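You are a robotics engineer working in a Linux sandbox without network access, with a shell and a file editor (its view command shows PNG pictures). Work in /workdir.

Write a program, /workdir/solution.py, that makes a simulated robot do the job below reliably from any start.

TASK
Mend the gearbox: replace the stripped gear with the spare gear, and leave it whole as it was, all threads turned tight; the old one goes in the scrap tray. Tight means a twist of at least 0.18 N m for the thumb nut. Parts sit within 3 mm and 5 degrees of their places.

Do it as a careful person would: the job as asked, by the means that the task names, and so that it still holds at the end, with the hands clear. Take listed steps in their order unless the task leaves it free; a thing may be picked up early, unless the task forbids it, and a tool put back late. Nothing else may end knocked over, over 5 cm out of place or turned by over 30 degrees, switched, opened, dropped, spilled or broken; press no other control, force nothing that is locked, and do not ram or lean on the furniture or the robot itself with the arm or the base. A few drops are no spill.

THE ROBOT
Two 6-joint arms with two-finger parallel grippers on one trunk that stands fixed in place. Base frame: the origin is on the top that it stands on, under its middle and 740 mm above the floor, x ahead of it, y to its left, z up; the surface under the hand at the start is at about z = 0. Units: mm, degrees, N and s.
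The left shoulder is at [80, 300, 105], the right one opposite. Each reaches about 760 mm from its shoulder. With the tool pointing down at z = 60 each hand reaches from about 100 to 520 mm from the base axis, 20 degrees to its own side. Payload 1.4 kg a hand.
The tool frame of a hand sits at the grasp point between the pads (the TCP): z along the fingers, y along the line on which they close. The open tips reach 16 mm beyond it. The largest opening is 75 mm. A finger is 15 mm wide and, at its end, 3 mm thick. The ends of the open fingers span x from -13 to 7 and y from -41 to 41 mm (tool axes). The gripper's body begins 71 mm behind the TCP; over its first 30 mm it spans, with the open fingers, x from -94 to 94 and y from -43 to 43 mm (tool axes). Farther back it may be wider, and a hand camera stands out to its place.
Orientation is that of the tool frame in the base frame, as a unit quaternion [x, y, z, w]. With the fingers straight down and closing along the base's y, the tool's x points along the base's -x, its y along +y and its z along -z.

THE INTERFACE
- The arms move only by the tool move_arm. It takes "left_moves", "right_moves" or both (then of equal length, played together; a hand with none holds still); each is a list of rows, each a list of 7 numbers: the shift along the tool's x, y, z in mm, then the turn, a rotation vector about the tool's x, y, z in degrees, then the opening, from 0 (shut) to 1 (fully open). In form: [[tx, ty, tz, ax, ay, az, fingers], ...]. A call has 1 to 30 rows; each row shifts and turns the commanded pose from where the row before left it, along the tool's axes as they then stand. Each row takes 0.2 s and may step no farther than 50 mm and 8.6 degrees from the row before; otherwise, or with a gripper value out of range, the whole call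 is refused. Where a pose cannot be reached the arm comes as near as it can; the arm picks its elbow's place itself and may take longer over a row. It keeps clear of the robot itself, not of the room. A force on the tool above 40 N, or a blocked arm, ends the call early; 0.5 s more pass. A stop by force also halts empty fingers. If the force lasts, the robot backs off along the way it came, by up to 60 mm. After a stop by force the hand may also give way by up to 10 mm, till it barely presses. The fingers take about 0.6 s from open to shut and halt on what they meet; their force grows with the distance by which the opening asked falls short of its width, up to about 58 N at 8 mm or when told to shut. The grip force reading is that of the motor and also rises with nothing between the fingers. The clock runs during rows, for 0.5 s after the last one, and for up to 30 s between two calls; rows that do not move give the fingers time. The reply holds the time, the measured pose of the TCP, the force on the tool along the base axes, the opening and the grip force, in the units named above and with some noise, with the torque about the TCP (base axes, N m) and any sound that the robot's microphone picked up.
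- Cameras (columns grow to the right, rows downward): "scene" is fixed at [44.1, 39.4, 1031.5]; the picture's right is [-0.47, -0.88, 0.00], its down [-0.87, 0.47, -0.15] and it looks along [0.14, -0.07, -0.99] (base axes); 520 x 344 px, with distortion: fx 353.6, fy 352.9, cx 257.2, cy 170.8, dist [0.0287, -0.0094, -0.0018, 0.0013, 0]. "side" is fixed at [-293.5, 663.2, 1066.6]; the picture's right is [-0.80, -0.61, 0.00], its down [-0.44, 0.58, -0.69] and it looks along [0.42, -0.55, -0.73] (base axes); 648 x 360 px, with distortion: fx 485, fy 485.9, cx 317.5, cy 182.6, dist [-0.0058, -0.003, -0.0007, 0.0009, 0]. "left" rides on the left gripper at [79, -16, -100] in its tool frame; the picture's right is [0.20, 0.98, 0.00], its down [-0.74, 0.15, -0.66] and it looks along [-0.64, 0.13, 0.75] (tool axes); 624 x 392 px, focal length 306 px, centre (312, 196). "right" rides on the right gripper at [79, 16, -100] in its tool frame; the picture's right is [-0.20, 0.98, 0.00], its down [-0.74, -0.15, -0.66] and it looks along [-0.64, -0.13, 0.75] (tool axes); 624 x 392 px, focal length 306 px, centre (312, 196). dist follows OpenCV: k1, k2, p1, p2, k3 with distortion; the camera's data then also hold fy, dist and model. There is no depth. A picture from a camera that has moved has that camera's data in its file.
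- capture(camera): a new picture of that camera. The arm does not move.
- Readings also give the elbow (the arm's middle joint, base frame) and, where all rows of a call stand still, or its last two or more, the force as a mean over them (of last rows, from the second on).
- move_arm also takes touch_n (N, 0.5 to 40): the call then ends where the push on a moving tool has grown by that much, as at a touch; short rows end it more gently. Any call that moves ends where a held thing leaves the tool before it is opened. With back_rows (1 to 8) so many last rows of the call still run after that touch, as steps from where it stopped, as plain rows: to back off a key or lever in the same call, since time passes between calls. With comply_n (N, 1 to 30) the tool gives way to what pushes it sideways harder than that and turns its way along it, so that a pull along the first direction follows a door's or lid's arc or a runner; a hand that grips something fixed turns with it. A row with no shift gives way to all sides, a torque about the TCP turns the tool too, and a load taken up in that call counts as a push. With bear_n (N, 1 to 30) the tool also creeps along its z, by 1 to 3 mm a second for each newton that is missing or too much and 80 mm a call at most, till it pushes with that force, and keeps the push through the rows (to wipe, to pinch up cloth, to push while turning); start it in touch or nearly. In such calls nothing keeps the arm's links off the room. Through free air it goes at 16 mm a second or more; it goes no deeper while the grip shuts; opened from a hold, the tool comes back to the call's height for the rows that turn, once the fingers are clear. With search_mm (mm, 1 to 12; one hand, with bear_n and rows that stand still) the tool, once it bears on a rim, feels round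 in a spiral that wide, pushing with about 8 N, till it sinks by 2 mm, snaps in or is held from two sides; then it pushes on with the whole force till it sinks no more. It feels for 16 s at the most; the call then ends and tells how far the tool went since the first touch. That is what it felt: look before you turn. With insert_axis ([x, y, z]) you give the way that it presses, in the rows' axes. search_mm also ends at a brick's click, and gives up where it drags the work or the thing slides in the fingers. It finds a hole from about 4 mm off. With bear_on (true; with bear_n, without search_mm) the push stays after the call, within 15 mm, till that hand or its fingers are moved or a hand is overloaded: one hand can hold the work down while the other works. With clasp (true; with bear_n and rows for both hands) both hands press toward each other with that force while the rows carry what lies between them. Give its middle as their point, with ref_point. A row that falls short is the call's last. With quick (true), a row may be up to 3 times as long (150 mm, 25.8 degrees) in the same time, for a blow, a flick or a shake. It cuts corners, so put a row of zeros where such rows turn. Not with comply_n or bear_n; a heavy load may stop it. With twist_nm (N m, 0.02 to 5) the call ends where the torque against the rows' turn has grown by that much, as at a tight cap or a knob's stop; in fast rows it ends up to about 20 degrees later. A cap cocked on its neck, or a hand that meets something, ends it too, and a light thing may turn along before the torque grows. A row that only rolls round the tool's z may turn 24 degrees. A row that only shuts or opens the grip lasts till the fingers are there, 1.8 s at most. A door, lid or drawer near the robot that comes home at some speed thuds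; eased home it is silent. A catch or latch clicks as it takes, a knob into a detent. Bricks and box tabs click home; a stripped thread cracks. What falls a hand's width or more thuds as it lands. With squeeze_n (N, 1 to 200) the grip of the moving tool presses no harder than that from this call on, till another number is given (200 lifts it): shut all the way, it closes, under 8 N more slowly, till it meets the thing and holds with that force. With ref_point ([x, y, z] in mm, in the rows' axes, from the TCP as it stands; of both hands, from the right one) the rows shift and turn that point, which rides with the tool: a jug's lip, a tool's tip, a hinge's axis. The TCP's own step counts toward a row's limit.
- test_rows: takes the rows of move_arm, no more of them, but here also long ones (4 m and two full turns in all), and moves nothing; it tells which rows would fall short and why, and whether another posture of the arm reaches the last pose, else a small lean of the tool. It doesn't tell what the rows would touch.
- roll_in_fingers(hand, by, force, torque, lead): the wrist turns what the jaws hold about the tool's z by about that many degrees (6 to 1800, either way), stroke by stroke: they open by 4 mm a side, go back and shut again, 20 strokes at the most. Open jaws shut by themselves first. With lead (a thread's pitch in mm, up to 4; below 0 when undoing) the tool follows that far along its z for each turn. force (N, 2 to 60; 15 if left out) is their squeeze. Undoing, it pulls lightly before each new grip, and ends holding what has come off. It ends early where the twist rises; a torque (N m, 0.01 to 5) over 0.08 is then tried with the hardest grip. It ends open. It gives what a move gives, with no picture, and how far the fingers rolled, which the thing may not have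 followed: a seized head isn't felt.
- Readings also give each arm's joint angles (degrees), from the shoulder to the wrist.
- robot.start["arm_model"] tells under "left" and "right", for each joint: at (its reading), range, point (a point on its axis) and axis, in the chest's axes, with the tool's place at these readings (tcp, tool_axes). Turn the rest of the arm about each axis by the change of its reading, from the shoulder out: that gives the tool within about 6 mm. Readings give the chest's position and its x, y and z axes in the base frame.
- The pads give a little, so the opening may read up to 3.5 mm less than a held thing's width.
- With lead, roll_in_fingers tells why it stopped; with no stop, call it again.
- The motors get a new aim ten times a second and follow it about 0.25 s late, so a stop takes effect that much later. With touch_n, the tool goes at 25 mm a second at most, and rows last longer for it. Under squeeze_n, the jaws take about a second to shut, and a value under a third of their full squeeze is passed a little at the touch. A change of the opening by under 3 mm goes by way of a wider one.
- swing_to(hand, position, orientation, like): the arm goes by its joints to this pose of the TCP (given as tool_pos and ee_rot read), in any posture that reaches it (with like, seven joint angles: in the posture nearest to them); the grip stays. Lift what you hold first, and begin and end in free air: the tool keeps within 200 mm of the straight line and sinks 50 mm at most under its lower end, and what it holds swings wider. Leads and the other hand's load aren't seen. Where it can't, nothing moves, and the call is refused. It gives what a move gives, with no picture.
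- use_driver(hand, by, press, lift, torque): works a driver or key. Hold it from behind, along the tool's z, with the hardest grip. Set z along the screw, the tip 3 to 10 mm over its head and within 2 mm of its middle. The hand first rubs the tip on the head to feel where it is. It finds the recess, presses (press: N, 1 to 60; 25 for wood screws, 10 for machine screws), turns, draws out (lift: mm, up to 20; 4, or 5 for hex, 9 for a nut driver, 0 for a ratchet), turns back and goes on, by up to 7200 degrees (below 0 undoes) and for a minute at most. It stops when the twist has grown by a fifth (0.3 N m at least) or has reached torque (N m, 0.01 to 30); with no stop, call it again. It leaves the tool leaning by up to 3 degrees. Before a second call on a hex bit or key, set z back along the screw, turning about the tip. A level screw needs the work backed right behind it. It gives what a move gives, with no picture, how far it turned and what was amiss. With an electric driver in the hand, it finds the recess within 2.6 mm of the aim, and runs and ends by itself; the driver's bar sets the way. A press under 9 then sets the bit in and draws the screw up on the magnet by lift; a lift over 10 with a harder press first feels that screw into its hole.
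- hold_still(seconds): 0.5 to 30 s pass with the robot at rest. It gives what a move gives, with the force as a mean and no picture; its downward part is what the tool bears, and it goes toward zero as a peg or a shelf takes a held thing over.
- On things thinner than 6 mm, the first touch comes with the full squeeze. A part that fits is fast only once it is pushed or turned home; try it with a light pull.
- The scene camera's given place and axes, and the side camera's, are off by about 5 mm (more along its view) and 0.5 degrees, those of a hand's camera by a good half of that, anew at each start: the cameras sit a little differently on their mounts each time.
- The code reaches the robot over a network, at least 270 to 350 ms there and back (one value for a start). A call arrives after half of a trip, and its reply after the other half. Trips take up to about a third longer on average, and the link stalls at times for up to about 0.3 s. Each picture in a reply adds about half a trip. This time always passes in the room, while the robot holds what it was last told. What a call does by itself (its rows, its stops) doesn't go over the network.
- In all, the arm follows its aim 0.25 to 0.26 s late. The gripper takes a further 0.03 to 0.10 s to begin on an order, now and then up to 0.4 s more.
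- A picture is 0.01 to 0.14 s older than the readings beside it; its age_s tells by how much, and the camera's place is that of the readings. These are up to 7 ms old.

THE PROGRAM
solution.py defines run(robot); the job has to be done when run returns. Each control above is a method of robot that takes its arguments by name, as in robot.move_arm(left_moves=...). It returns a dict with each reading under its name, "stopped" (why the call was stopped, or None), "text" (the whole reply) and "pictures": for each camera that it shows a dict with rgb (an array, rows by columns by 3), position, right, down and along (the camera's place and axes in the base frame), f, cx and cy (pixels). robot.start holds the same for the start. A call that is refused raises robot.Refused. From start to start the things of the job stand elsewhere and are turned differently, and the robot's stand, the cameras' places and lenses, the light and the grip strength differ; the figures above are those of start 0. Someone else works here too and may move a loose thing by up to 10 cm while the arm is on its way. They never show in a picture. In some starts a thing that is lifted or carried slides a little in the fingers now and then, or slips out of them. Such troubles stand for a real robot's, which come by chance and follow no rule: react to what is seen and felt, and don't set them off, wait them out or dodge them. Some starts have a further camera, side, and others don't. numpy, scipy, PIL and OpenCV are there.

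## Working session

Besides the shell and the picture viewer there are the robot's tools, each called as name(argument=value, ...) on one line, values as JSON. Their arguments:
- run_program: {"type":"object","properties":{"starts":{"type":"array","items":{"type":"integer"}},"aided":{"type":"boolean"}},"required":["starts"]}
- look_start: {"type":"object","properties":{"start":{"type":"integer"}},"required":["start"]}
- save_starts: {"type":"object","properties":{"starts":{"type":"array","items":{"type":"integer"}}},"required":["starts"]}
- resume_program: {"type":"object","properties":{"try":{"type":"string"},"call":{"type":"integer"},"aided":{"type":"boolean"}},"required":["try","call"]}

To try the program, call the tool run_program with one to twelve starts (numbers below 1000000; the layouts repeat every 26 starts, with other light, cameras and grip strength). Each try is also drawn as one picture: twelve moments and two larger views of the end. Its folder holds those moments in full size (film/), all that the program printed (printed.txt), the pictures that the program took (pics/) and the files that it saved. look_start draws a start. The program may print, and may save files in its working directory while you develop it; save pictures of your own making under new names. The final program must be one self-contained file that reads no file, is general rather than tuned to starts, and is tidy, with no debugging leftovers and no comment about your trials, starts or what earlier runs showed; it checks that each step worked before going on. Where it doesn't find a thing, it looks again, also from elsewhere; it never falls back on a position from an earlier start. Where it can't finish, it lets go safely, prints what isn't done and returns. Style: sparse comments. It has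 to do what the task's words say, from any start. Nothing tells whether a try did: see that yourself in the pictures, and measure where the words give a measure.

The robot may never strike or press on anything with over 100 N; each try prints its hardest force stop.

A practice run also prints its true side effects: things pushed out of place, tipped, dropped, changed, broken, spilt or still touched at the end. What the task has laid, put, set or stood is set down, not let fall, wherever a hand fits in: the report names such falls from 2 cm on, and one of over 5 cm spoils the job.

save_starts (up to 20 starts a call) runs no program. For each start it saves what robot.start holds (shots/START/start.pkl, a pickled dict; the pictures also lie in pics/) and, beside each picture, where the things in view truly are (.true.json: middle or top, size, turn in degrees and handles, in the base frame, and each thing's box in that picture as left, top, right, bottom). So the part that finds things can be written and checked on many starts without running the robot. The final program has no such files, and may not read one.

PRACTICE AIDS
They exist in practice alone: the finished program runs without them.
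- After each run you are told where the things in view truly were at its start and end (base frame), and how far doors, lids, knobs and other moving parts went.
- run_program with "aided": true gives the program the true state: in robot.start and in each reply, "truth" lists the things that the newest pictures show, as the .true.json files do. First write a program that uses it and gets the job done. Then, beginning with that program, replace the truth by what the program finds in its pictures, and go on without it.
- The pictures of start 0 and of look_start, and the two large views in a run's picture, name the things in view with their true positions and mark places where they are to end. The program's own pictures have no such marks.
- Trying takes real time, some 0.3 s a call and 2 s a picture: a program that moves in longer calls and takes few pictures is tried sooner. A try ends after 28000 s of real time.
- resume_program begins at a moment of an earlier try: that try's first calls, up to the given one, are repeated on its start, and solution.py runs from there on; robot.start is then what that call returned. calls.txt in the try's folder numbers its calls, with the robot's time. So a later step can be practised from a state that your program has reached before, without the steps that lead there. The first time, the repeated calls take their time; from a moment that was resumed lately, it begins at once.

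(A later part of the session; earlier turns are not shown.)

```bash
cd /workdir; grep -v -E "sight|settle|measure" runs/012_start0/printed.txt | cut -c1-160
```

```text
[7 401s] down 95.6 0.43 [0.5, 0.3, 0.4] 1.4
[8 402s] down 91.3 1.23 [3.0, 2.2, 1.2] -0.7
[9 404s] down 90.1 0.34 [0.8, 0.6, 0.7] 0.2
[10 405s] down 87.3 0.59 [1.5, 1.6, 1.3] -0.4
[11 406s] down 85.8 0.36 [0.1, -0.3, 0.2] 0.3
[12 407s] down 85.1 0.66 [1.2, 1.2, 2.3] 1.9
[14 410s] push 74.9 [-1.3, 1.2, 1.2] -0.0
[15 412s] push 68.0 [2.0, 2.3, 0.8] 1.5
[16 413s] push 60.9 [-0.3, -0.5, 0.5] 1.3
[17 414s] push 54.6 [0.4, -0.4, 1.0] 2.1
[18 416s] push 52.8 [1.4, 1.9, 5.2] 6.2
[19 417s] meshed True
[20 417s] ([280.0, -126.0, 66.0], 140.0, 0) ([280.0, -164.0, 66.0], -90.0, 0) ([280.0, -93.0, 61.0], -90.0, 0)
[26 425s] down 96.2 1.28 [5.9, 3.5, 2.9] -1.4
[27 427s] down 95.5 1.3 [-1.5, -1.7, -0.3] 0.0
[28 428s] down 94.0 1.58 [-0.1, 0.5, -0.2] 0.8
[29 429s] down 92.2 0.38 [0.5, 0.4, 0.3] 1.2
[30 431s] down 89.9 1.17 [-4.8, -4.0, -3.2] 1.0
[31 432s] down 89.1 0.67 [-0.4, 0.8, 0.9] 0.9
[32 433s] down 88.2 0.23 [1.9, 0.8, 1.4] 0.5
[33 434s] down 86.6 0.04 [0.0, 0.8, 1.3] 1.0
[35 437s] push 75.4 [-0.9, -0.5, 0.1] 0.6
[36 438s] push 70.2 [0.1, 0.8, 1.8] 2.2
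[37 439s] push 64.4 [0.8, 1.0, 0.8] 1.8
[38 441s] push 60.0 [2.3, 1.5, 2.5] 3.2
[39 442s] push 59.4 [2.4, 2.2, 8.0] 7.1
[40 444s] mesh 5 56.3 -0.11
[41 445s] push 52.7 [0.1, 0.2, 2.7] 4.0
[42 446s] meshed True
[43 446s] ([280.0, -126.0, 66.0], 145.0, 0) ([280.0, -164.0, 66.0], -91.0, 0) ([280.0, -93.0, 61.0], -85.0, 0)
[54 461s] down 95.2 0.6 [-1.9, -1.0, -1.7] -0.3
[55 463s] down 94.2 1.23 [4.3, 4.6, 2.7] 1.0
[56 464s] down 91.4 1.36 [0.7, 1.1, 1.3] 0.5
[57 465s] down 91.1 0.57 [-1.2, -0.7, 0.1] 0.8
[58 466s] down 88.7 0.49 [1.6, 1.7, 0.8] 0.6
[59 467s] down 88.0 0.3 [0.5, 0.6, 1.2] 0.5
[60 468s] down 86.6 1.07 [6.5, 4.4, 2.1] -0.3
[61 469s] down 85.8 0.8 [2.8, 3.9, 2.6] 1.1
[62 471s] down 84.5 1.08 [0.5, -1.1, -0.2] 2.2
[64 473s] push 74.9 [4.5, 4.3, 2.2] 1.4
[65 475s] push 68.1 [1.0, 1.3, 0.4] 1.3
[66 476s] push 61.8 [-0.3, -0.6, -0.4] 1.8
[67 477s] push 55.0 [-1.4, -0.1, -0.3] 1.3
[68 479s] push 52.6 [1.1, 1.9, 4.8] 5.7
[69 480s] meshed True
[70 480s] ([280.0, -126.0, 66.0], 148.0, 0) ([280.0, -164.0, 66.0], -91.0, 0) ([280.0, -93.0, 61.0], -85.0, 0)
[78 492s] down 95.7 0.49 [-1.8, -2.8, -2.3] -1.2
[79 494s] down 94.8 0.43 [1.4, 0.8, 0.8] 0.1
[80 495s] down 91.8 0.16 [4.7, 2.7, 1.2] -0.6
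[81 496s] down 90.9 0.52 [0.7, 1.1, 0.4] 0.7
[82 497s] down 89.6 0.86 [-0.3, -0.8, 0.4] 1.8
[83 498s] down 88.0 0.64 [-1.0, -0.9, -0.4] 0.7
[84 499s] down 87.0 0.59 [1.4, 0.3, 0.8] 0.3
[85 500s] down 84.3 1.09 [2.3, 1.1, 2.6] -0.3
[87 503s] push 75.7 [1.0, 0.4, 1.0] -0.4
[88 505s] push 70.3 [-0.2, -0.1, 0.6] 2.0
[89 506s] push 64.2 [3.2, 2.9, 2.1] 1.4
[90 507s] push 60.0 [1.2, 0.7, 3.4] 3.1
[91 509s] push 59.8 [1.0, 1.9, 6.0] 7.2
[92 510s] mesh 5 60.0 -0.04
[93 511s] push 59.7 [0.9, 1.5, 5.5] 7.3
[94 513s] mesh 10 59.3 -0.06
[95 514s] push 59.2 [2.1, 0.4, 5.6] 7.4
[96 515s] mesh 15 54.3 -0.03
[97 517s] push 51.9 [3.0, 1.9, 4.9] 4.3
[98 519s] meshed True
[99 519s] ([280.0, -126.0, 66.0], 158.0, 1) ([280.0, -164.0, 66.0], -88.0, 0) ([280.0, -93.0, 61.0], -62.0, 0)
[102 522s] ([280.0, -126.0, 66.0], 159.0, 0) ([280.0, -164.0, 66.0], -88.0, 0) ([280.0, -93.0, 61.0], -62.0, 0)
[102 522s] == saved gear
[112 537s] close_on bearing plate 17.0 39.8 [ 1.63  0.12 21.02]
[124 552s] down 102.8 0.57 [2.0, 1.1, 0.1] -1.4
[125 554s] down 101.1 0.33 [1.7, 0.4, -0.3] -0.8
[126 555s] down 98.9 1.07 [1.3, 0.9, -0.5] -0.9
[127 556s] down 98.2 0.41 [-0.5, -0.6, -0.2] 0.6
[128 557s] down 96.4 1.43 [1.2, -0.1, -0.2] 1.0
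[129 558s] down 94.1 0.56 [0.5, 1.0, -0.3] -0.7
[130 559s] down 94.0 0.08 [-0.1, -0.3, -0.2] -0.2
[131 560s] down 94.1 0.16 [-0.2, 0.4, 0.1] 0.5
[132 561s] down 92.5 0.71 [1.1, 0.1, -0.1] -0.6
[133 562s] down 91.1 0.34 [1.1, 1.0, 0.6] 0.3
[135 565s] push 83.4 [0.6, -1.2, 2.8] 1.5
[136 566s] push 81.5 [2.4, 2.0, 4.1] 4.2
[137 566s] True ([280.0, -137.0, 87.0], -90.0, 0)
[144 575s] down 102.2 0.92 [1.7, 1.6, 0.6] -1.8
[145 577s] down 101.1 0.31 [-3.4, -1.0, -2.3] -0.6
[146 578s] down 100.2 1.33 [-1.9, -1.5, 0.6] 0.8
[147 579s] down 97.3 0.29 [4.5, 3.6, 1.6] 0.0
[148 580s] down 96.3 0.28 [0.4, -0.4, -0.4] 1.2
[149 582s] down 92.2 0.54 [1.4, 1.4, 0.7] -0.8
[151 584s] push 85.8 [-0.6, 0.2, 0.3] 1.9
[152 585s] push 81.8 [1.4, 0.9, 2.3] 2.6
[153 585s] True ([280.0, -137.0, 88.0], -90.0, 0)
[161 595s] down 102.2 1.32 [3.2, 4.1, 0.3] -2.1
[162 597s] down 101.8 1.06 [4.5, 3.7, 1.7] -0.3
[163 598s] down 100.1 0.9 [0.4, -0.4, -0.1] 0.3
[164 600s] down 96.6 0.5 [1.4, 1.0, 0.9] -1.0
[165 601s] down 95.5 0.29 [1.9, 0.3, -0.2] 0.1
[166 602s] down 93.4 0.32 [1.1, 0.5, -0.3] 0.2
[167 603s] down 91.5 0.65 [1.1, 0.4, 0.8] 0.5
[169 606s] push 81.8 [4.4, 3.4, 3.4] 0.3
[170 606s] True ([280.0, -137.0, 87.0], -90.0, 0)
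[173 609s] == saved plate
```

```bash
cd /workdir && ls && cat mk.sh && wc -l src/* && cat src/a_geo.py
```

```text
base.py
e1.py
e2.py
exp3.py
exp4.py
exp5.py
exp6.py
lay.py
lg.py
mk.sh
old
pics
proto.py
runs
shots
solution.py
src
st7.py
start0
t_gear.py
t_h.py
v
vis.py
#!/bin/bash
cat /workdir/src/[a-y]_*.py "$@" > /workdir/solution.py
  130 src/a_geo.py
  292 src/b_vis.py
  173 src/c_hand.py
  245 src/d_job.py
   65 src/z_dev.py
  905 total
"""Replace the stripped gear of the gearbox. Units are mm, degrees and N; poses are 4x4 matrices."""
import cv2
import numpy as np
from scipy.spatial.transform import Rotation

inv, norm = np.linalg.inv, np.linalg.norm


class Trouble(Exception):
    """A step cannot be finished."""


class Dropped(Trouble):
    """The part has left the fingers."""


# ---------------------------------------------------------------- geometry

def rot(vector):
    return cv2.Rodrigues(np.radians(np.array(vector, float)))[0]


def rotvec(R):
    return Rotation.from_matrix(R).as_rotvec(degrees=True)


def pose(position=(0, 0, 0), R=None):
    T = np.eye(4)
    T[:3, 3] = position
    if R is not None:
        T[:3, :3] = R
    return T


def delta(x):
    return pose(x[:3], rot(x[3:]))


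def spin(angle):
    return pose(R=rot([0, 0, angle]))


def raised(T, height):
    return pose([0, 0, height]) @ T


def apply(T, X):
    return np.asarray(X, float) @ T[:3, :3].T + T[:3, 3]


def gap(A, B):
    """Shift and turn, in base axes, that take pose A to pose B."""
    return np.r_[B[:3, 3] - A[:3, 3], rotvec(B[:3, :3] @ A[:3, :3].T)]


def nudged(T, x):
    return pose(T[:3, 3] + x[:3], rot(x[3:]) @ T[:3, :3])


def bearing(v):
    return np.degrees(np.arctan2(v[1], v[0]))


def wrap(angle, period=360):
    return (angle + period / 2) % period - period / 2


def slant(T):
    return np.degrees(np.arccos(np.clip(T[2, 2], -1, 1)))


def circle(count, start=0):
    angle = np.radians(start + np.arange(count) * 360 / count)
    return np.c_[np.cos(angle), np.sin(angle)]


DOWN = pose(R=np.diag([-1., 1, -1]))


def refine(residual, x, sigma, weight=1, scale=None, rounds=4):
    """Gauss-Newton with a zero-mean prior; with a scale, large residuals count less."""
    for _ in range(rounds):
        r = residual(x)
        J = np.stack([(residual(x + .01 * e) - r) / .01 for e in np.eye(len(x))], 1)
        w = weight * np.ones(len(r))
        if scale:
            w /= (1 + (r / scale) ** 2) ** 2 * 4 * scale ** 2
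        H = J.T @ (J * w[:, None]) + np.diag(1 / sigma ** 2)
        x = x - np.linalg.solve(H, J.T @ (w * r) + x / sigma ** 2)
    return x, H


JOINTS = [0, 1, 3, 4, 5, 6]


class Kinematics:
    def __init__(self, start, side):
        model, chest = start['arm_model'][side], np.array(start['chest position'])
        self.zero, self.limits = np.array(model['at'])[JOINTS], np.array(model['range'])[JOINTS]
        self.points = np.array(model['point'])[JOINTS] + chest
        self.axes = np.array(model['axis'])[JOINTS]
        self.axes /= norm(self.axes, axis=1)[:, None]
        self.tool = pose(model['tcp'] + chest, Rotation.from_matrix(np.array(model['tool_axes']).T).as_matrix())

    def chain(self, q):
        T, axes, points = np.eye(4), [], []
        for axis, point, angle in zip(self.axes, self.points, q - self.zero):
            axes.append(T[:3, :3] @ axis)
            points.append(apply(T, point))
            R = rot(axis * angle)
            T = T @ pose(point - R @ point, R)
        return T @ self.tool, np.array(axes), np.array(points)

    def forward(self, q):
        return self.chain(q)[0]

    def inverse(self, goal, q):
        """Joint angles near q for the pose, or None."""
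        for _ in range(30):
            T, axes, points = self.chain(q)
            error = gap(T, goal)
            if np.abs(error).max() < 1e-3:
                return q
            J = np.vstack([np.radians(np.cross(axes, T[:3, 3] - points).T), axes.T])
            step = np.linalg.solve(J.T @ J + 1e-4 * np.eye(6), J.T @ error)
            q = q + step * min(1, 20 / np.abs(step).max())
        return None

    def margin(self, q):
        return -99 if q is None else np.minimum(q - self.limits[:, 0], self.limits[:, 1] - q).min()
```

```bash
cd /workdir && cat src/b_vis.py
```

```text
# ---------------------------------------------------------------- models of the things

TABLE, BLUE, DARK, BRASS, STEEL, WHITE, HOLE, OTHER = range(8)
BLUENESS = np.array([-.15, 1, .25, -1, .15, 0, np.nan, np.nan])


class Solid:
    """An upright cylinder of radius a or, with b, a slab of half sides a and b with round corners."""

    def __init__(self, stuff, z0, z1, x, a, b=None, corner=None, hole=0, edges=True):
        self.round = b is None
        b, corner = (a, a) if self.round else (b, corner)
        self.stuff, self.z0, self.z1, self.hole, self.edges = stuff, z0, z1, hole, edges
        self.centre, self.radius = np.array([x, 0.]), corner
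        flat = np.array([a - corner, b - corner])
        sides = circle(24)
        self.normals = np.vstack([np.c_[sides, np.zeros(24)], [[0, 0, 1], [0, 0, -1]]])
        self.offsets = np.r_[sides @ self.centre + np.abs(sides) @ flat + corner, z1, -z0]
        count = 4 * max(4, int(corner))
        outward = [circle(count, 180 / count)[:count if corner > 1 else 0]]
        rim = [np.sign(outward[0]) * flat + corner * outward[0]]
        for axis, half, length in ((np.array([0, 1]), b, flat[0]), (np.array([1, 0]), a, flat[1])):
            along = np.linspace(-length, length, int(length / 1.5) + 2)[1:-1, None] * axis[::-1]
            for sign in (1, -1):
                rim.append(along + sign * half * axis)
                outward.append(np.tile(sign * axis, (len(along), 1)))
        self.rim, self.outward = np.vstack(rim) + self.centre, np.vstack(outward)

    def lines(self, eye):
        """Points on the edges as seen from the eye, and the edges' directions there."""
        def level(points, outward, z):
            return np.c_[points, np.full(len(points), z), -outward[:, 1], outward[:, 0], np.zeros(len(points))]
        rows = [level(self.rim, self.outward, z) for z in (self.z1, self.z0)]
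        if self.round:
            towards = eye[:2] - self.centre
            spread = np.degrees(np.arccos(min(1, self.radius / norm(towards))))
            for angle in (bearing(towards) + spread, bearing(towards) - spread):
                x, y = self.centre + self.radius * circle(1, angle)[0]
                rows.append([[x, y, z, 0, 0, 1] for z in np.linspace(self.z0, self.z1, 8)[1:-1]])
        if self.hole:
            rows.append(level(self.centre + self.hole * circle(12), circle(12), self.z1))
        return np.vstack(rows)

    def hit(self, eye, rays):
        rate = rays @ self.normals.T
        t = (self.offsets - self.normals @ eye) / np.where(np.abs(rate) < 1e-9, 1e-9, rate)
        enter, leave = np.where(rate < 0, t, -np.inf).max(1), np.where(rate >= 0, t, np.inf).min(1)
        enter = np.where((enter < leave) & (enter > 0), enter, np.inf)
        stuff = np.full(len(rays), self.stuff)
        if self.hole:
            X = eye + rays * np.minimum(enter, 1e4)[:, None]
            stuff[(norm(X[:, :2] - self.centre, axis=1) < self.hole) & (X[:, 2] > self.z1 - .01)] = HOLE
        return enter, stuff


# Gearbox frame: origin on the table under the plate's middle, x from the pinion to the output gear.
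STUDS, GEAR_SHAFT, OUTPUT_SHAFT = (-72, 72), -10.75, 27.05
DECK, PLATE_SEAT, NUT_SEAT, STUD_TOP, SHAFT_TOP = 52, 81.7, 85.5, 94, 87.5


def nut_model(x=0, z=0):
    return [Solid(BRASS, z + 5.5, z + 13.6, x, 12.55, hole=3.4), Solid(OTHER, z, z + 5.5, x, 7, edges=False)]


def plate_model(x=0, z=0):
    """The origin is under the bush of the gear that is to be replaced."""
    bushes = [Solid(BRASS, z + 3.8, z + 13, x + u, 8.75, hole=3.2) for u in (0, OUTPUT_SHAFT - GEAR_SHAFT)]
    return [Solid(BLUE, z, z + 3.8, x - GEAR_SHAFT, 83.8, 13.85, 7)] + bushes


def gear_model(x=0, z=0):
    return [Solid(OTHER, z + 9, z + 17, x, 24, edges=False), Solid(OTHER, z, z + 28, x, 8.5, edges=False)]


TEETH, ROOT, WHEEL_TOP = 30, 20.63, 17
GEAR_BORE = [Solid(WHITE, 0, 28, 0, 8.5, hole=3.2)]


def frame_model():
    solids = [Solid(DARK, 0, 4.5, 0, 96, 40.2, .5), Solid(BLUE, 48.3, DECK, 0, 86.1, 32, 7)]
    bulk = [(DECK, 60, OUTPUT_SHAFT, 28.5), (DECK, 80, OUTPUT_SHAFT, 8), (DECK, 69, -44, 12)]
    bulk += [(DECK, SHAFT_TOP, x, 3) for x in (GEAR_SHAFT, OUTPUT_SHAFT)]
    for x in STUDS:
        bulk += [(DECK, PLATE_SEAT, x, 6), (PLATE_SEAT, STUD_TOP, x, 3)]
        solids.append(Solid(DARK, 5, 47, x, 7, 18, .5, edges=False))
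    return solids + [Solid(OTHER, *shape, edges=False) for shape in bulk]


# In the tool frame, y counted from the pad: the fingers' hulls, and their outlines as the hand camera sees them.
FINGER_HULLS = [
    np.array([[8, 0, 13.5], [8, 2.3, 13.5], [3, -1.2, 14.5], [-6, -1.5, 11], [-6, 2, 11], [8, 6.8, -13], [8, 0, -13],
              [-25, 0, -13], [-25, 7, -13]]),
    np.array([[8, 6.8, -13], [8, 0, -13], [-25, 0, -13], [-25, 7, -13], [8, 23.5, -52], [8, 25, -60], [8, 3, -60],
              [-70, 1, -62], [-70, 20, -62]])]
FINGER_OUTLINES = np.array([
    [[-40.1, .72, -28.93], [-8.81, -1.06, 7.97], [3.35, -.92, 13.78], [7.67, .09, 13.02], [7.79, 1.74, 12.76],
     [7.65, 6.52, -13.54], [7.86, 18.37, -42.18]],
    [[-40.1, .83, -28.92], [-4.46, -1.14, 10.92], [3.39, -.42, 13.61], [7.47, .11, 12.86], [7.94, 1.86, 12.83],
     [7.83, 6.6, -13.41], [7.98, 18.47, -42.15]]])


# ---------------------------------------------------------------- pictures

def sample(image, pixels):
    count = pixels.size // 2
    grid = np.resize(pixels.astype(np.float32), (count // 512 + 1, 512, 2))
    values = cv2.remap(image, grid, None, cv2.INTER_LINEAR, borderMode=cv2.BORDER_REPLICATE)
    return values.reshape(grid.size // 2, -1)[:count].reshape(pixels.shape[:-1] + image.shape[2:])


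def given_pose(picture):
    axes = np.c_[picture['right'], picture['down'], picture['along']]
    return pose(picture['position'], Rotation.from_matrix(axes).as_matrix())


class Match:
    """A fitted model: its parameters, their information matrix, and the share of its edge points found."""

    def __init__(self, x, information=None, share=0., count=0):
        self.x, self.information, self.share, self.count = x, information, share, count

    def __bool__(self):
        return bool(self.share > .6 and self.count >= 15)


class View:
    """A picture and its camera's pose. A scene is a list of solids with their poses in the camera's frame."""

    def __init__(self, picture, place=None):
        self.place = given_pose(picture) if place is None else place
        self.focal = np.array([picture['f'], picture.get('fy', picture['f'])])
        self.middle = np.array([picture['cx'], picture['cy']]) - .5
        self.lens = picture.get('dist')
        self.rgb = picture['rgb'].astype(np.float32)
        r, g, b = cv2.split(cv2.GaussianBlur(self.rgb, (0, 0), .7))
        self.cues = np.dstack([np.clip((b - r) / (r + g + b + 20) / .3, -1, 1), np.log(r + g + b + 30)])
        self.mask = np.ones(r.shape, np.uint8)
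        self.mask[3:-3, 3:-3] = 0

    def pixels(self, T, X):
        Y = apply(T, X)
        p = Y[..., :2] / np.maximum(Y[..., 2:], 1)
        if self.lens is not None:
            k1, k2, p1, p2, k3 = self.lens
            r2 = np.minimum((p ** 2).sum(-1, keepdims=True), 1.5)
            p = p * (1 + r2 * (k1 + r2 * (k2 + r2 * k3)) + 2 * (p @ [[p2], [p1]])) + r2 * [p2, p1]
        return p * self.focal + self.middle

    def hidden(self, pixels):
        column, row = np.moveaxis(np.clip(np.round(pixels), 0, np.array(self.mask.shape[::-1]) - 1).astype(int), -1, 0)
        return self.mask[row, column] > 0

    def hide_hand(self, mount, width):
        half, sign = width / 2, np.sign(mount[1, 3])
        hulls = [(hull + [0, half, 0]) * [1, k, 1] for hull in FINGER_HULLS for k in (1, -1)]
        for ys, zs in (((-half - 25, 38 - half), (-59, -80)), ((-45, half + 22), (-67, -85))):
            hulls.append([[x, sign * y, z] for x in (7, -60) for y in ys for z in zs])
        hand = np.zeros_like(self.mask)
        for hull in hulls:
            cv2.fillConvexPoly(hand, cv2.convexHull(np.round(self.pixels(inv(mount), hull)).astype(np.int32)), 1)
        hand[int(.93 * len(hand)):] = 1
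        self.mask |= cv2.dilate(hand, np.ones((3, 3), np.uint8))

    def cast(self, scene, pixels):
        """Depth and stuff at these pixels."""
        rays = np.c_[(pixels - self.middle) / self.focal, np.ones(len(pixels))]
        depth, stuff = np.full(len(rays), np.inf), np.full(len(rays), TABLE)
        for solids, T in scene:
            eye, turned = inv(T)[:3, 3], rays @ T[:3, :3]
            for solid in solids:
                distance, found = solid.hit(eye, turned)
                nearer = distance < depth
                depth[nearer], stuff[nearer] = distance[nearer], found[nearer]
        return depth, stuff

    def across(self, T, lines):
        """Pixels of edge points, and the directions across the edges."""
        p = self.pixels(T, lines[:, :3])
        along = self.pixels(T, lines[:, :3] + .1 * lines[:, 3:]) - p
        return p, along[:, ::-1] * [1, -1] / (norm(along, axis=1)[:, None] + 1e-12)

    def outline(self, solids, T, others):
        """The model's edge points that are in sight, and the step in blueness or brightness due at each."""
        lines = np.vstack([solid.lines(inv(T)[:3, 3]) for solid in solids if solid.edges])
        (p, n), z = self.across(T, lines), apply(T, lines[:, :3])[:, 2]
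        keep = (z > 20) & ~(self.hidden(p) | self.hidden(p + 2 * n) | self.hidden(p - 2 * n))
        lines, p, n, z = lines[keep], p[keep], n[keep], z[keep]
        depth, stuff = self.cast([(solids, T), *others], np.vstack([p + k * n for k in (0, -.6, .6, -2.5, 2.5)]))
        _, before, after, well_before, well_after = stuff.reshape(5, -1)
        change = np.nan_to_num(BLUENESS[after] - BLUENESS[before])
        step = np.c_[np.sign(change) * (np.abs(change) >= .7), np.zeros(len(p))]
        for dark, light in ((DARK, TABLE), (HOLE, BRASS), (HOLE, WHITE), (DARK, WHITE)):
            step[:, 1] += 1. * ((before == dark) & (after == light)) - ((after == dark) & (before == light))
        keep = (depth[:len(p)] > z - 1.5) & (before == well_before) & (after == well_after) & step.any(1)
        return lines[keep], step[keep]

    def edges(self, p, n, step, reach):
        """The picture's edges nearest to these pixels, and how clear they are."""
        t = np.arange(-reach, reach + .01, .5)
        P, half = p[:, None] + t[:, None] * n[:, None], 1.25 * n[:, None]
        rise = ((sample(self.cues, P + half) - sample(self.cues, P - half)) * step[:, None]).sum(2) * ~self.hidden(P)
        best = (rise * (1 - .35 * (t / reach) ** 2)).argmax(1)
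        clear = np.clip((rise[np.arange(len(p)), best] - .08) / .2, 0, 1)
        p, t = p + t[best][:, None] * n, np.arange(-3, 3.01, .25)
        colours = sample(self.rgb, p[:, None] + t[:, None] * n[:, None])
        profile = (colours * (colours[:, -7:].mean(1) - colours[:, :7].mean(1))[:, None]).sum(2)
        slope = (profile[:, 4:] - profile[:, :-4])[:, 3:-3]
        weight = np.clip(slope - .5 * slope.max(1)[:, None], 0, None)
        return p + (weight @ t[5:-5] / (weight.sum(1) + 1e-6))[:, None] * n, clear

    def roots(self, T, others, reach):
        """Like edges, for a gear's root circle: where the pattern of the teeth begins."""
        outward = circle(TEETH)
        lines = np.c_[ROOT * outward, np.full(TEETH, WHEEL_TOP), outward[:, ::-1] * [-1, 1], np.zeros(TEETH)]
        radii = ROOT + np.arange(-reach / 2 - 1.5, reach / 2 + 1.51, .125)
        around = circle(8 * TEETH)[(8 * np.arange(TEETH)[:, None] + np.arange(-7, 8)) % (8 * TEETH)]
        X = radii[:, None, None] * around[:, None]
        P = self.pixels(T, np.concatenate([X, np.full(X.shape[:-1] + (1,), WHEEL_TOP)], -1))
        colours = sample(self.rgb, P)
        wave = np.exp(1j * np.pi / 4 * np.arange(-7, 8)) * (8 - np.abs(np.arange(-7, 8))) / 32
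        strength = norm(np.einsum('krac,a->krc', colours, wave), axis=2) / (norm(colours.mean((1, 2)), axis=1) + 20)[:, None]
        rise = strength[:, 12:] - strength[:, :-12] - .5 * strength[:, :-12]
        best = rise.argmax(1)[:, None] + np.arange(13)
        slope = np.clip(np.diff(np.take_along_axis(strength, best, 1)), 0, None) ** 2 + 1e-12
        radius = (slope * (radii[best[:, 1:]] - .0625)).sum(1) / slope.sum(1)
        found = self.pixels(T, np.c_[radius[:, None] * outward, lines[:, 2]])
        depth = self.cast([([Solid(OTHER, WHEEL_TOP, 28, 0, 8.5)], T), *others], self.pixels(T, lines[:, :3]))[0]
        keep = (depth > apply(T, lines[:, :3])[:, 2]) & ~self.hidden(P[:, len(radii) // 2 - 8::8, 2:-2][:, :4]).any((1, 2))
        return lines[keep], found[keep], np.clip((rise.max(1) - .01) / .03, 0, 1)[keep]

    def trace(self, lines, step, T, reach):
        return (lines, *self.edges(*self.across(T, lines), step, reach))

    def snap(self, trace, place, x, sigma, stages):
        """Change the pose place(x) till the model's edge points lie where trace(pose, reach) finds them."""
        for reach, scale in stages:
            lines, found, clear = trace(place(x), reach)
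            if len(lines) < 10:
                return Match(x)
            n = self.across(place(x), lines)[1]

            def residual(y):
                return ((self.pixels(place(y), lines[:, :3]) - found) * n).sum(1)
            x, information = refine(residual, x, sigma, clear, scale)
        good = (np.abs(residual(x)) < 1) & (clear > .3)
        return Match(x, information, good.mean(), good.sum())

    def fit_gear(self, place, sigma, reach, others=(), tries=(np.zeros(6),)):
        def trace(T, span):
            bore = self.trace(*self.outline(GEAR_BORE, T, others), T, min(span, 4))
            return [np.concatenate(both) for both in zip(bore, self.roots(T, others, span))]
        stages = ((reach, reach / 2), (7, 3), (5, 2), (3, 1.2), (2, .8), (2, .7))
        return max((self.snap(trace, place, x, np.array(sigma, float), stages) for x in tries), key=lambda m: m.count)

    def fit(self, solids, place, sigma, reach, others=(), tries=(np.zeros(6),)):
        """Fit the model at place(x); it may lie up to reach pixels from where one of the tries puts it."""
        sigma = np.array(sigma, float)
        lines, step = self.outline(solids, place(tries[0]), others)
        if len(lines) < 10:
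            return Match(tries[0])
        lines, step = lines[::len(lines) // 200 + 1], step[::len(lines) // 200 + 1]
        cues, span = cv2.GaussianBlur(self.cues, (0, 0), 1.5), 2 * np.arange(-(reach // 2), reach // 2 + 1)
        shifts, results = np.stack(np.meshgrid(span, span), -1).reshape(-1, 1, 2), []
        for x in tries:
            p, n = self.across(place(x), lines)
            rise = ((sample(cues, p + shifts + 2.5 * n) - sample(cues, p + shifts - 2.5 * n)) * step).sum(2)
            score = (np.clip(rise, -.3, .6) * ~self.hidden(p + shifts)).mean(1)
            results.append((score.max(), x, p + shifts[score.argmax()]))
        _, x, found = max(results, key=lambda result: result[0])
        x, _ = refine(lambda y: (self.pixels(place(y), lines[:, :3]) - found).ravel(), x, sigma, .01)
        stages = ((7, 4), (5, 2.5), (3, 1.5), (2, .8), (2, .7))
        return self.snap(lambda T, span: self.trace(*self.outline(solids, T, others), T, span), place, x, sigma, stages)

    def fit_mount(self, mount, width):
        """The hand camera's true place on the gripper, from the fingers' outlines."""
        lines, sign = [], np.sign(mount[1, 3])
        for corners, k in zip(FINGER_OUTLINES, (sign, -sign)):
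            corners = (corners + [0, width / 2, 0]) * [1, k, 1]
            for a, b, count in zip(corners, corners[1:], (24, 3, 0, 2, 12, 14)):
                lines += [[*(a + (b - a) * (.08 + .84 * (i + .5) / count)), *(k * (b - a) / norm(b - a))]
                          for i in range(count)]
        lines = np.array(lines)
        shifts = np.mgrid[-6:6.1:.75, -6:6.1:.75, -14:14.1:1.5].reshape(3, -1).T
        p, n = self.pixels(pose(), apply(inv(mount), lines[:, :3]) - shifts[:, None]), self.across(inv(mount), lines)[1]
        light = cv2.GaussianBlur(self.cues[..., 1], (0, 0), 1.5)
        score = np.clip(sample(light, p + 2 * n) - sample(light, p - 2 * n), -.2, .4).mean(1)
        step = np.tile([0, 1.], (len(lines), 1))
        return self.snap(lambda T, span: self.trace(lines, step, T, span), lambda x: inv(mount @ delta(x)),
                         np.r_[shifts[score.argmax()], 0, 0, 0], np.array([3, 3, 6, .15, .15, .15]),
                         ((5, 2), (3, 1), (2, .5)))
```

```bash
cd /workdir && cat src/c_hand.py
```

```text
# ---------------------------------------------------------------- one arm

TRAVEL_HEIGHT = 145
STROKE = 110


class Hand:
    """An arm that is steered in true coordinates; the error of its readings is learnt from pictures."""

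    def __init__(self, robot, side):
        self.robot, self.side, self.reply = robot, side, robot.start
        self.kin = Kinematics(robot.start, side)
        self.base = self.kin.points[0, :2]
        self.command, self.opening, self.lag = self.read, 1., np.zeros(6)
        sign = 1 if side == 'right' else -1
        self.mount = given_pose(dict(position=[79, 16 * sign, -100], right=[-.2030 * sign, .9792, 0],
                                     down=[-.7386, -.1531 * sign, -.6565], along=[-.6428, -.1333 * sign, .7543]))
        self.errors, self.sightings, self.local = np.zeros(15), [], np.zeros(6)

    def reading(self, name):
        return self.reply[f'{self.side}_{name}']

    @property
    def width(self):
        return self.reading('width')

    @property
    def read(self):
        return pose(self.reading('tool_pos'), Rotation.from_quat(self.reading('ee_rot')).as_matrix())

    def joints(self, T):
        rough = np.array(self.reading('joint angles'))[JOINTS]
        q = self.kin.inverse(T, rough)
        return rough if q is None else q

    def model(self, q, errors):
        """The true tool pose, given offsets of the joints, of the arm's base and of the tool."""
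        return pose(errors[6:9]) @ self.kin.forward(q + errors[:6]) @ delta(errors[9:])

    def leftover(self, T):
        """What the model missed at the last sighting; it holds only nearby."""
        if not self.sightings:
            return np.zeros(6)
        return self.local * np.exp(-(norm(T[:3, 3] - self.sightings[-1][1][:3, 3]) / 80) ** 2)

    @property
    def tool(self):
        T = self.model(self.joints(self.read), self.errors)
        return nudged(T, self.leftover(T))

    def learn(self, T, information):
        """Take in that the tool is truly at T."""
        q, spread = self.joints(self.read), inv(information) + np.diag([.5, .5, .5, .15, .15, .15]) ** 2
        rest = [s for s in self.sightings if np.abs(s[0] - q).max() > 3]
        self.sightings = rest[-24:] + [(q, T, np.linalg.cholesky(inv(spread)).T)]

        def residual(errors):
            misses = [(weight, inv(self.model(joints, errors)) @ true) for joints, true, weight in self.sightings]
            return np.concatenate([weight @ gap(pose(), miss) for weight, miss in misses])
        self.errors, _ = refine(residual, self.errors, np.array([3] * 6 + [10] * 3 + [1, 1, 2, .3, .3, .3]), rounds=2)
        self.local = gap(self.model(q, self.errors), T)

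    def azimuth(self, position):
        return bearing(position[:2] - self.base)

    def heading(self, T):
        """Yaw of the tool against the arm's plane; at 0 the camera is on the side of the arm's base."""
        return wrap(bearing(T[:2, 1]) - 90 - self.azimuth(T[:3, 3]))

    def solve(self, T):
        """The joint readings at which the tool is truly at T, or None."""
        T = pose(-self.errors[6:9]) @ nudged(T, -self.leftover(T)) @ inv(delta(self.errors[9:]))
        q = self.kin.inverse(T, np.array([self.azimuth(T[:3, 3]), 20, 90, 70, 90, -self.heading(T)]))
        return None if q is None else q - self.errors[:6]

    def reaches(self, T, margin=1.5):
        return self.kin.margin(self.solve(T)) > margin

    def upright(self, position, heading):
        return pose(position) @ spin(self.azimuth(position) + heading) @ DOWN

    def leaned(self, T, lean):
        return nudged(T, np.r_[0, 0, 0, circle(1, self.azimuth(T[:3, 3]) - 90)[0] * lean, 0])

    def stance(self, position, heading):
        """The tool pointing down, but leaning outward as far as the wrist's range requires."""
        for lean in range(0, 64, 2):
            T = self.leaned(self.upright(position, heading), lean)
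            if self.reaches(T, 2.5):
                return T
        raise Trouble(f'the {self.side} arm does not reach {np.round(position)}')

    def play(self, aims, opening=None, **options):
        """One row for each set of joint angles. Returns why the arm stopped early, or None."""
        self.opening = self.opening if opening is None else opening
        for first in range(0, len(aims), 30):
            rows = []
            for q in aims[first:first + 30]:
                row = np.round(gap(pose(), inv(self.command) @ self.kin.forward(q)), 1)
                self.command = self.command @ delta(row)
                rows.append([*row.tolist(), float(self.opening)])
            self.reply = self.robot.move_arm(**{f'{self.side}_moves': rows}, **options)
            if self.reply['stopped']:
                self.command = self.read
                return self.reply['stopped']
        return None

    def through(self, waypoints, opening=None, step=30, turn=7, **options):
        """Go through these joint angles in rows of at most step mm and turn degrees."""
        aims = [self.joints(self.command)]
        for q in waypoints:
            start = aims[-1]
            way = gap(self.kin.forward(start), self.kin.forward(q))
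            count = int(max(norm(way[:3]) / step, norm(way[3:]) / turn, np.abs(q - start).max() / turn)) + 1
            aims += [start + (q - start) * (i + 1) / count for i in range(count)]
        return self.play(aims[1:], opening, **options)

    def move(self, *poses, **options):
        waypoints = [self.solve(T) for T in poses]
        if min(map(self.kin.margin, waypoints)) < 0:
            raise Trouble(f'the {self.side} arm does not reach {np.round(poses[-1][:3, 3])}')
        return self.through([q + self.lag for q in waypoints], **options)

    def grip(self, width, **options):
        self.play([self.joints(self.command)], min(1, width / 75), **options)

    def correct(self, T, gain=1., **options):
        """Shift the command by what the tool still lacks to T."""
        q = self.solve(T)
        if q is None:
            raise Trouble(f'the {self.side} arm does not reach {np.round(T[:3, 3])}')
        return self.through([self.joints(self.command) + gain * (q - self.joints(self.read))], **options)

    def strain(self):
        """How far the command lies below the tool; the arm presses with about 1.3 N for each mm."""
        return self.read[2, 3] - self.command[2, 3]

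    def miss(self, T, points=((0, 0, 15), (10, 0, -15))):
        """How far these points of the tool are from their places at T; height counts half."""
        return norm((apply(self.tool, points) - apply(T, points)) * [1, 1, .5], axis=1).max()

    def settle(self, T, tolerance, tries=7, **where):
        """Work the tool against the joints' friction to T, in free air."""
        for attempt in range(tries):
            if self.miss(T, **where) < tolerance * (1 + attempt / 10):
                break
            if self.correct(T, .8 if attempt else 1, step=10):
                break
        lag = self.joints(self.command) - self.joints(self.read)
        self.lag += .25 * (np.clip(lag, self.lag - 1, self.lag + 1) - self.lag)
        return self.miss(T, **where)

    def travel(self, T, height=TRAVEL_HEIGHT, **options):
        """Go up, round the arm's base and down to T."""
        ends = [np.array([norm(E[:2, 3] - self.base), self.azimuth(E[:3, 3]), self.heading(E)]) for E in (self.tool, T)]
        change = np.abs(ends[1] - ends[0])
        way = []
        for radius, azimuth, heading in np.linspace(*ends, int(max(change / [40, 10, 40])) + 2):
            way.append(self.stance(np.r_[self.base + radius * circle(1, azimuth)[0], max(height, T[2, 3])], heading))
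        return self.move(*way, T, **options)

    def look(self):
        view = View(self.robot.capture(camera=self.side)['pictures'][self.side], self.tool @ self.mount)
        view.hide_hand(self.mount, self.width)
        return view

    def find_mount(self):
        match = View(self.robot.capture(camera=self.side)['pictures'][self.side]).fit_mount(self.mount, self.width)
        if match.share > .8:
            self.mount = self.mount @ delta(match.x)
        return match.share > .8
```

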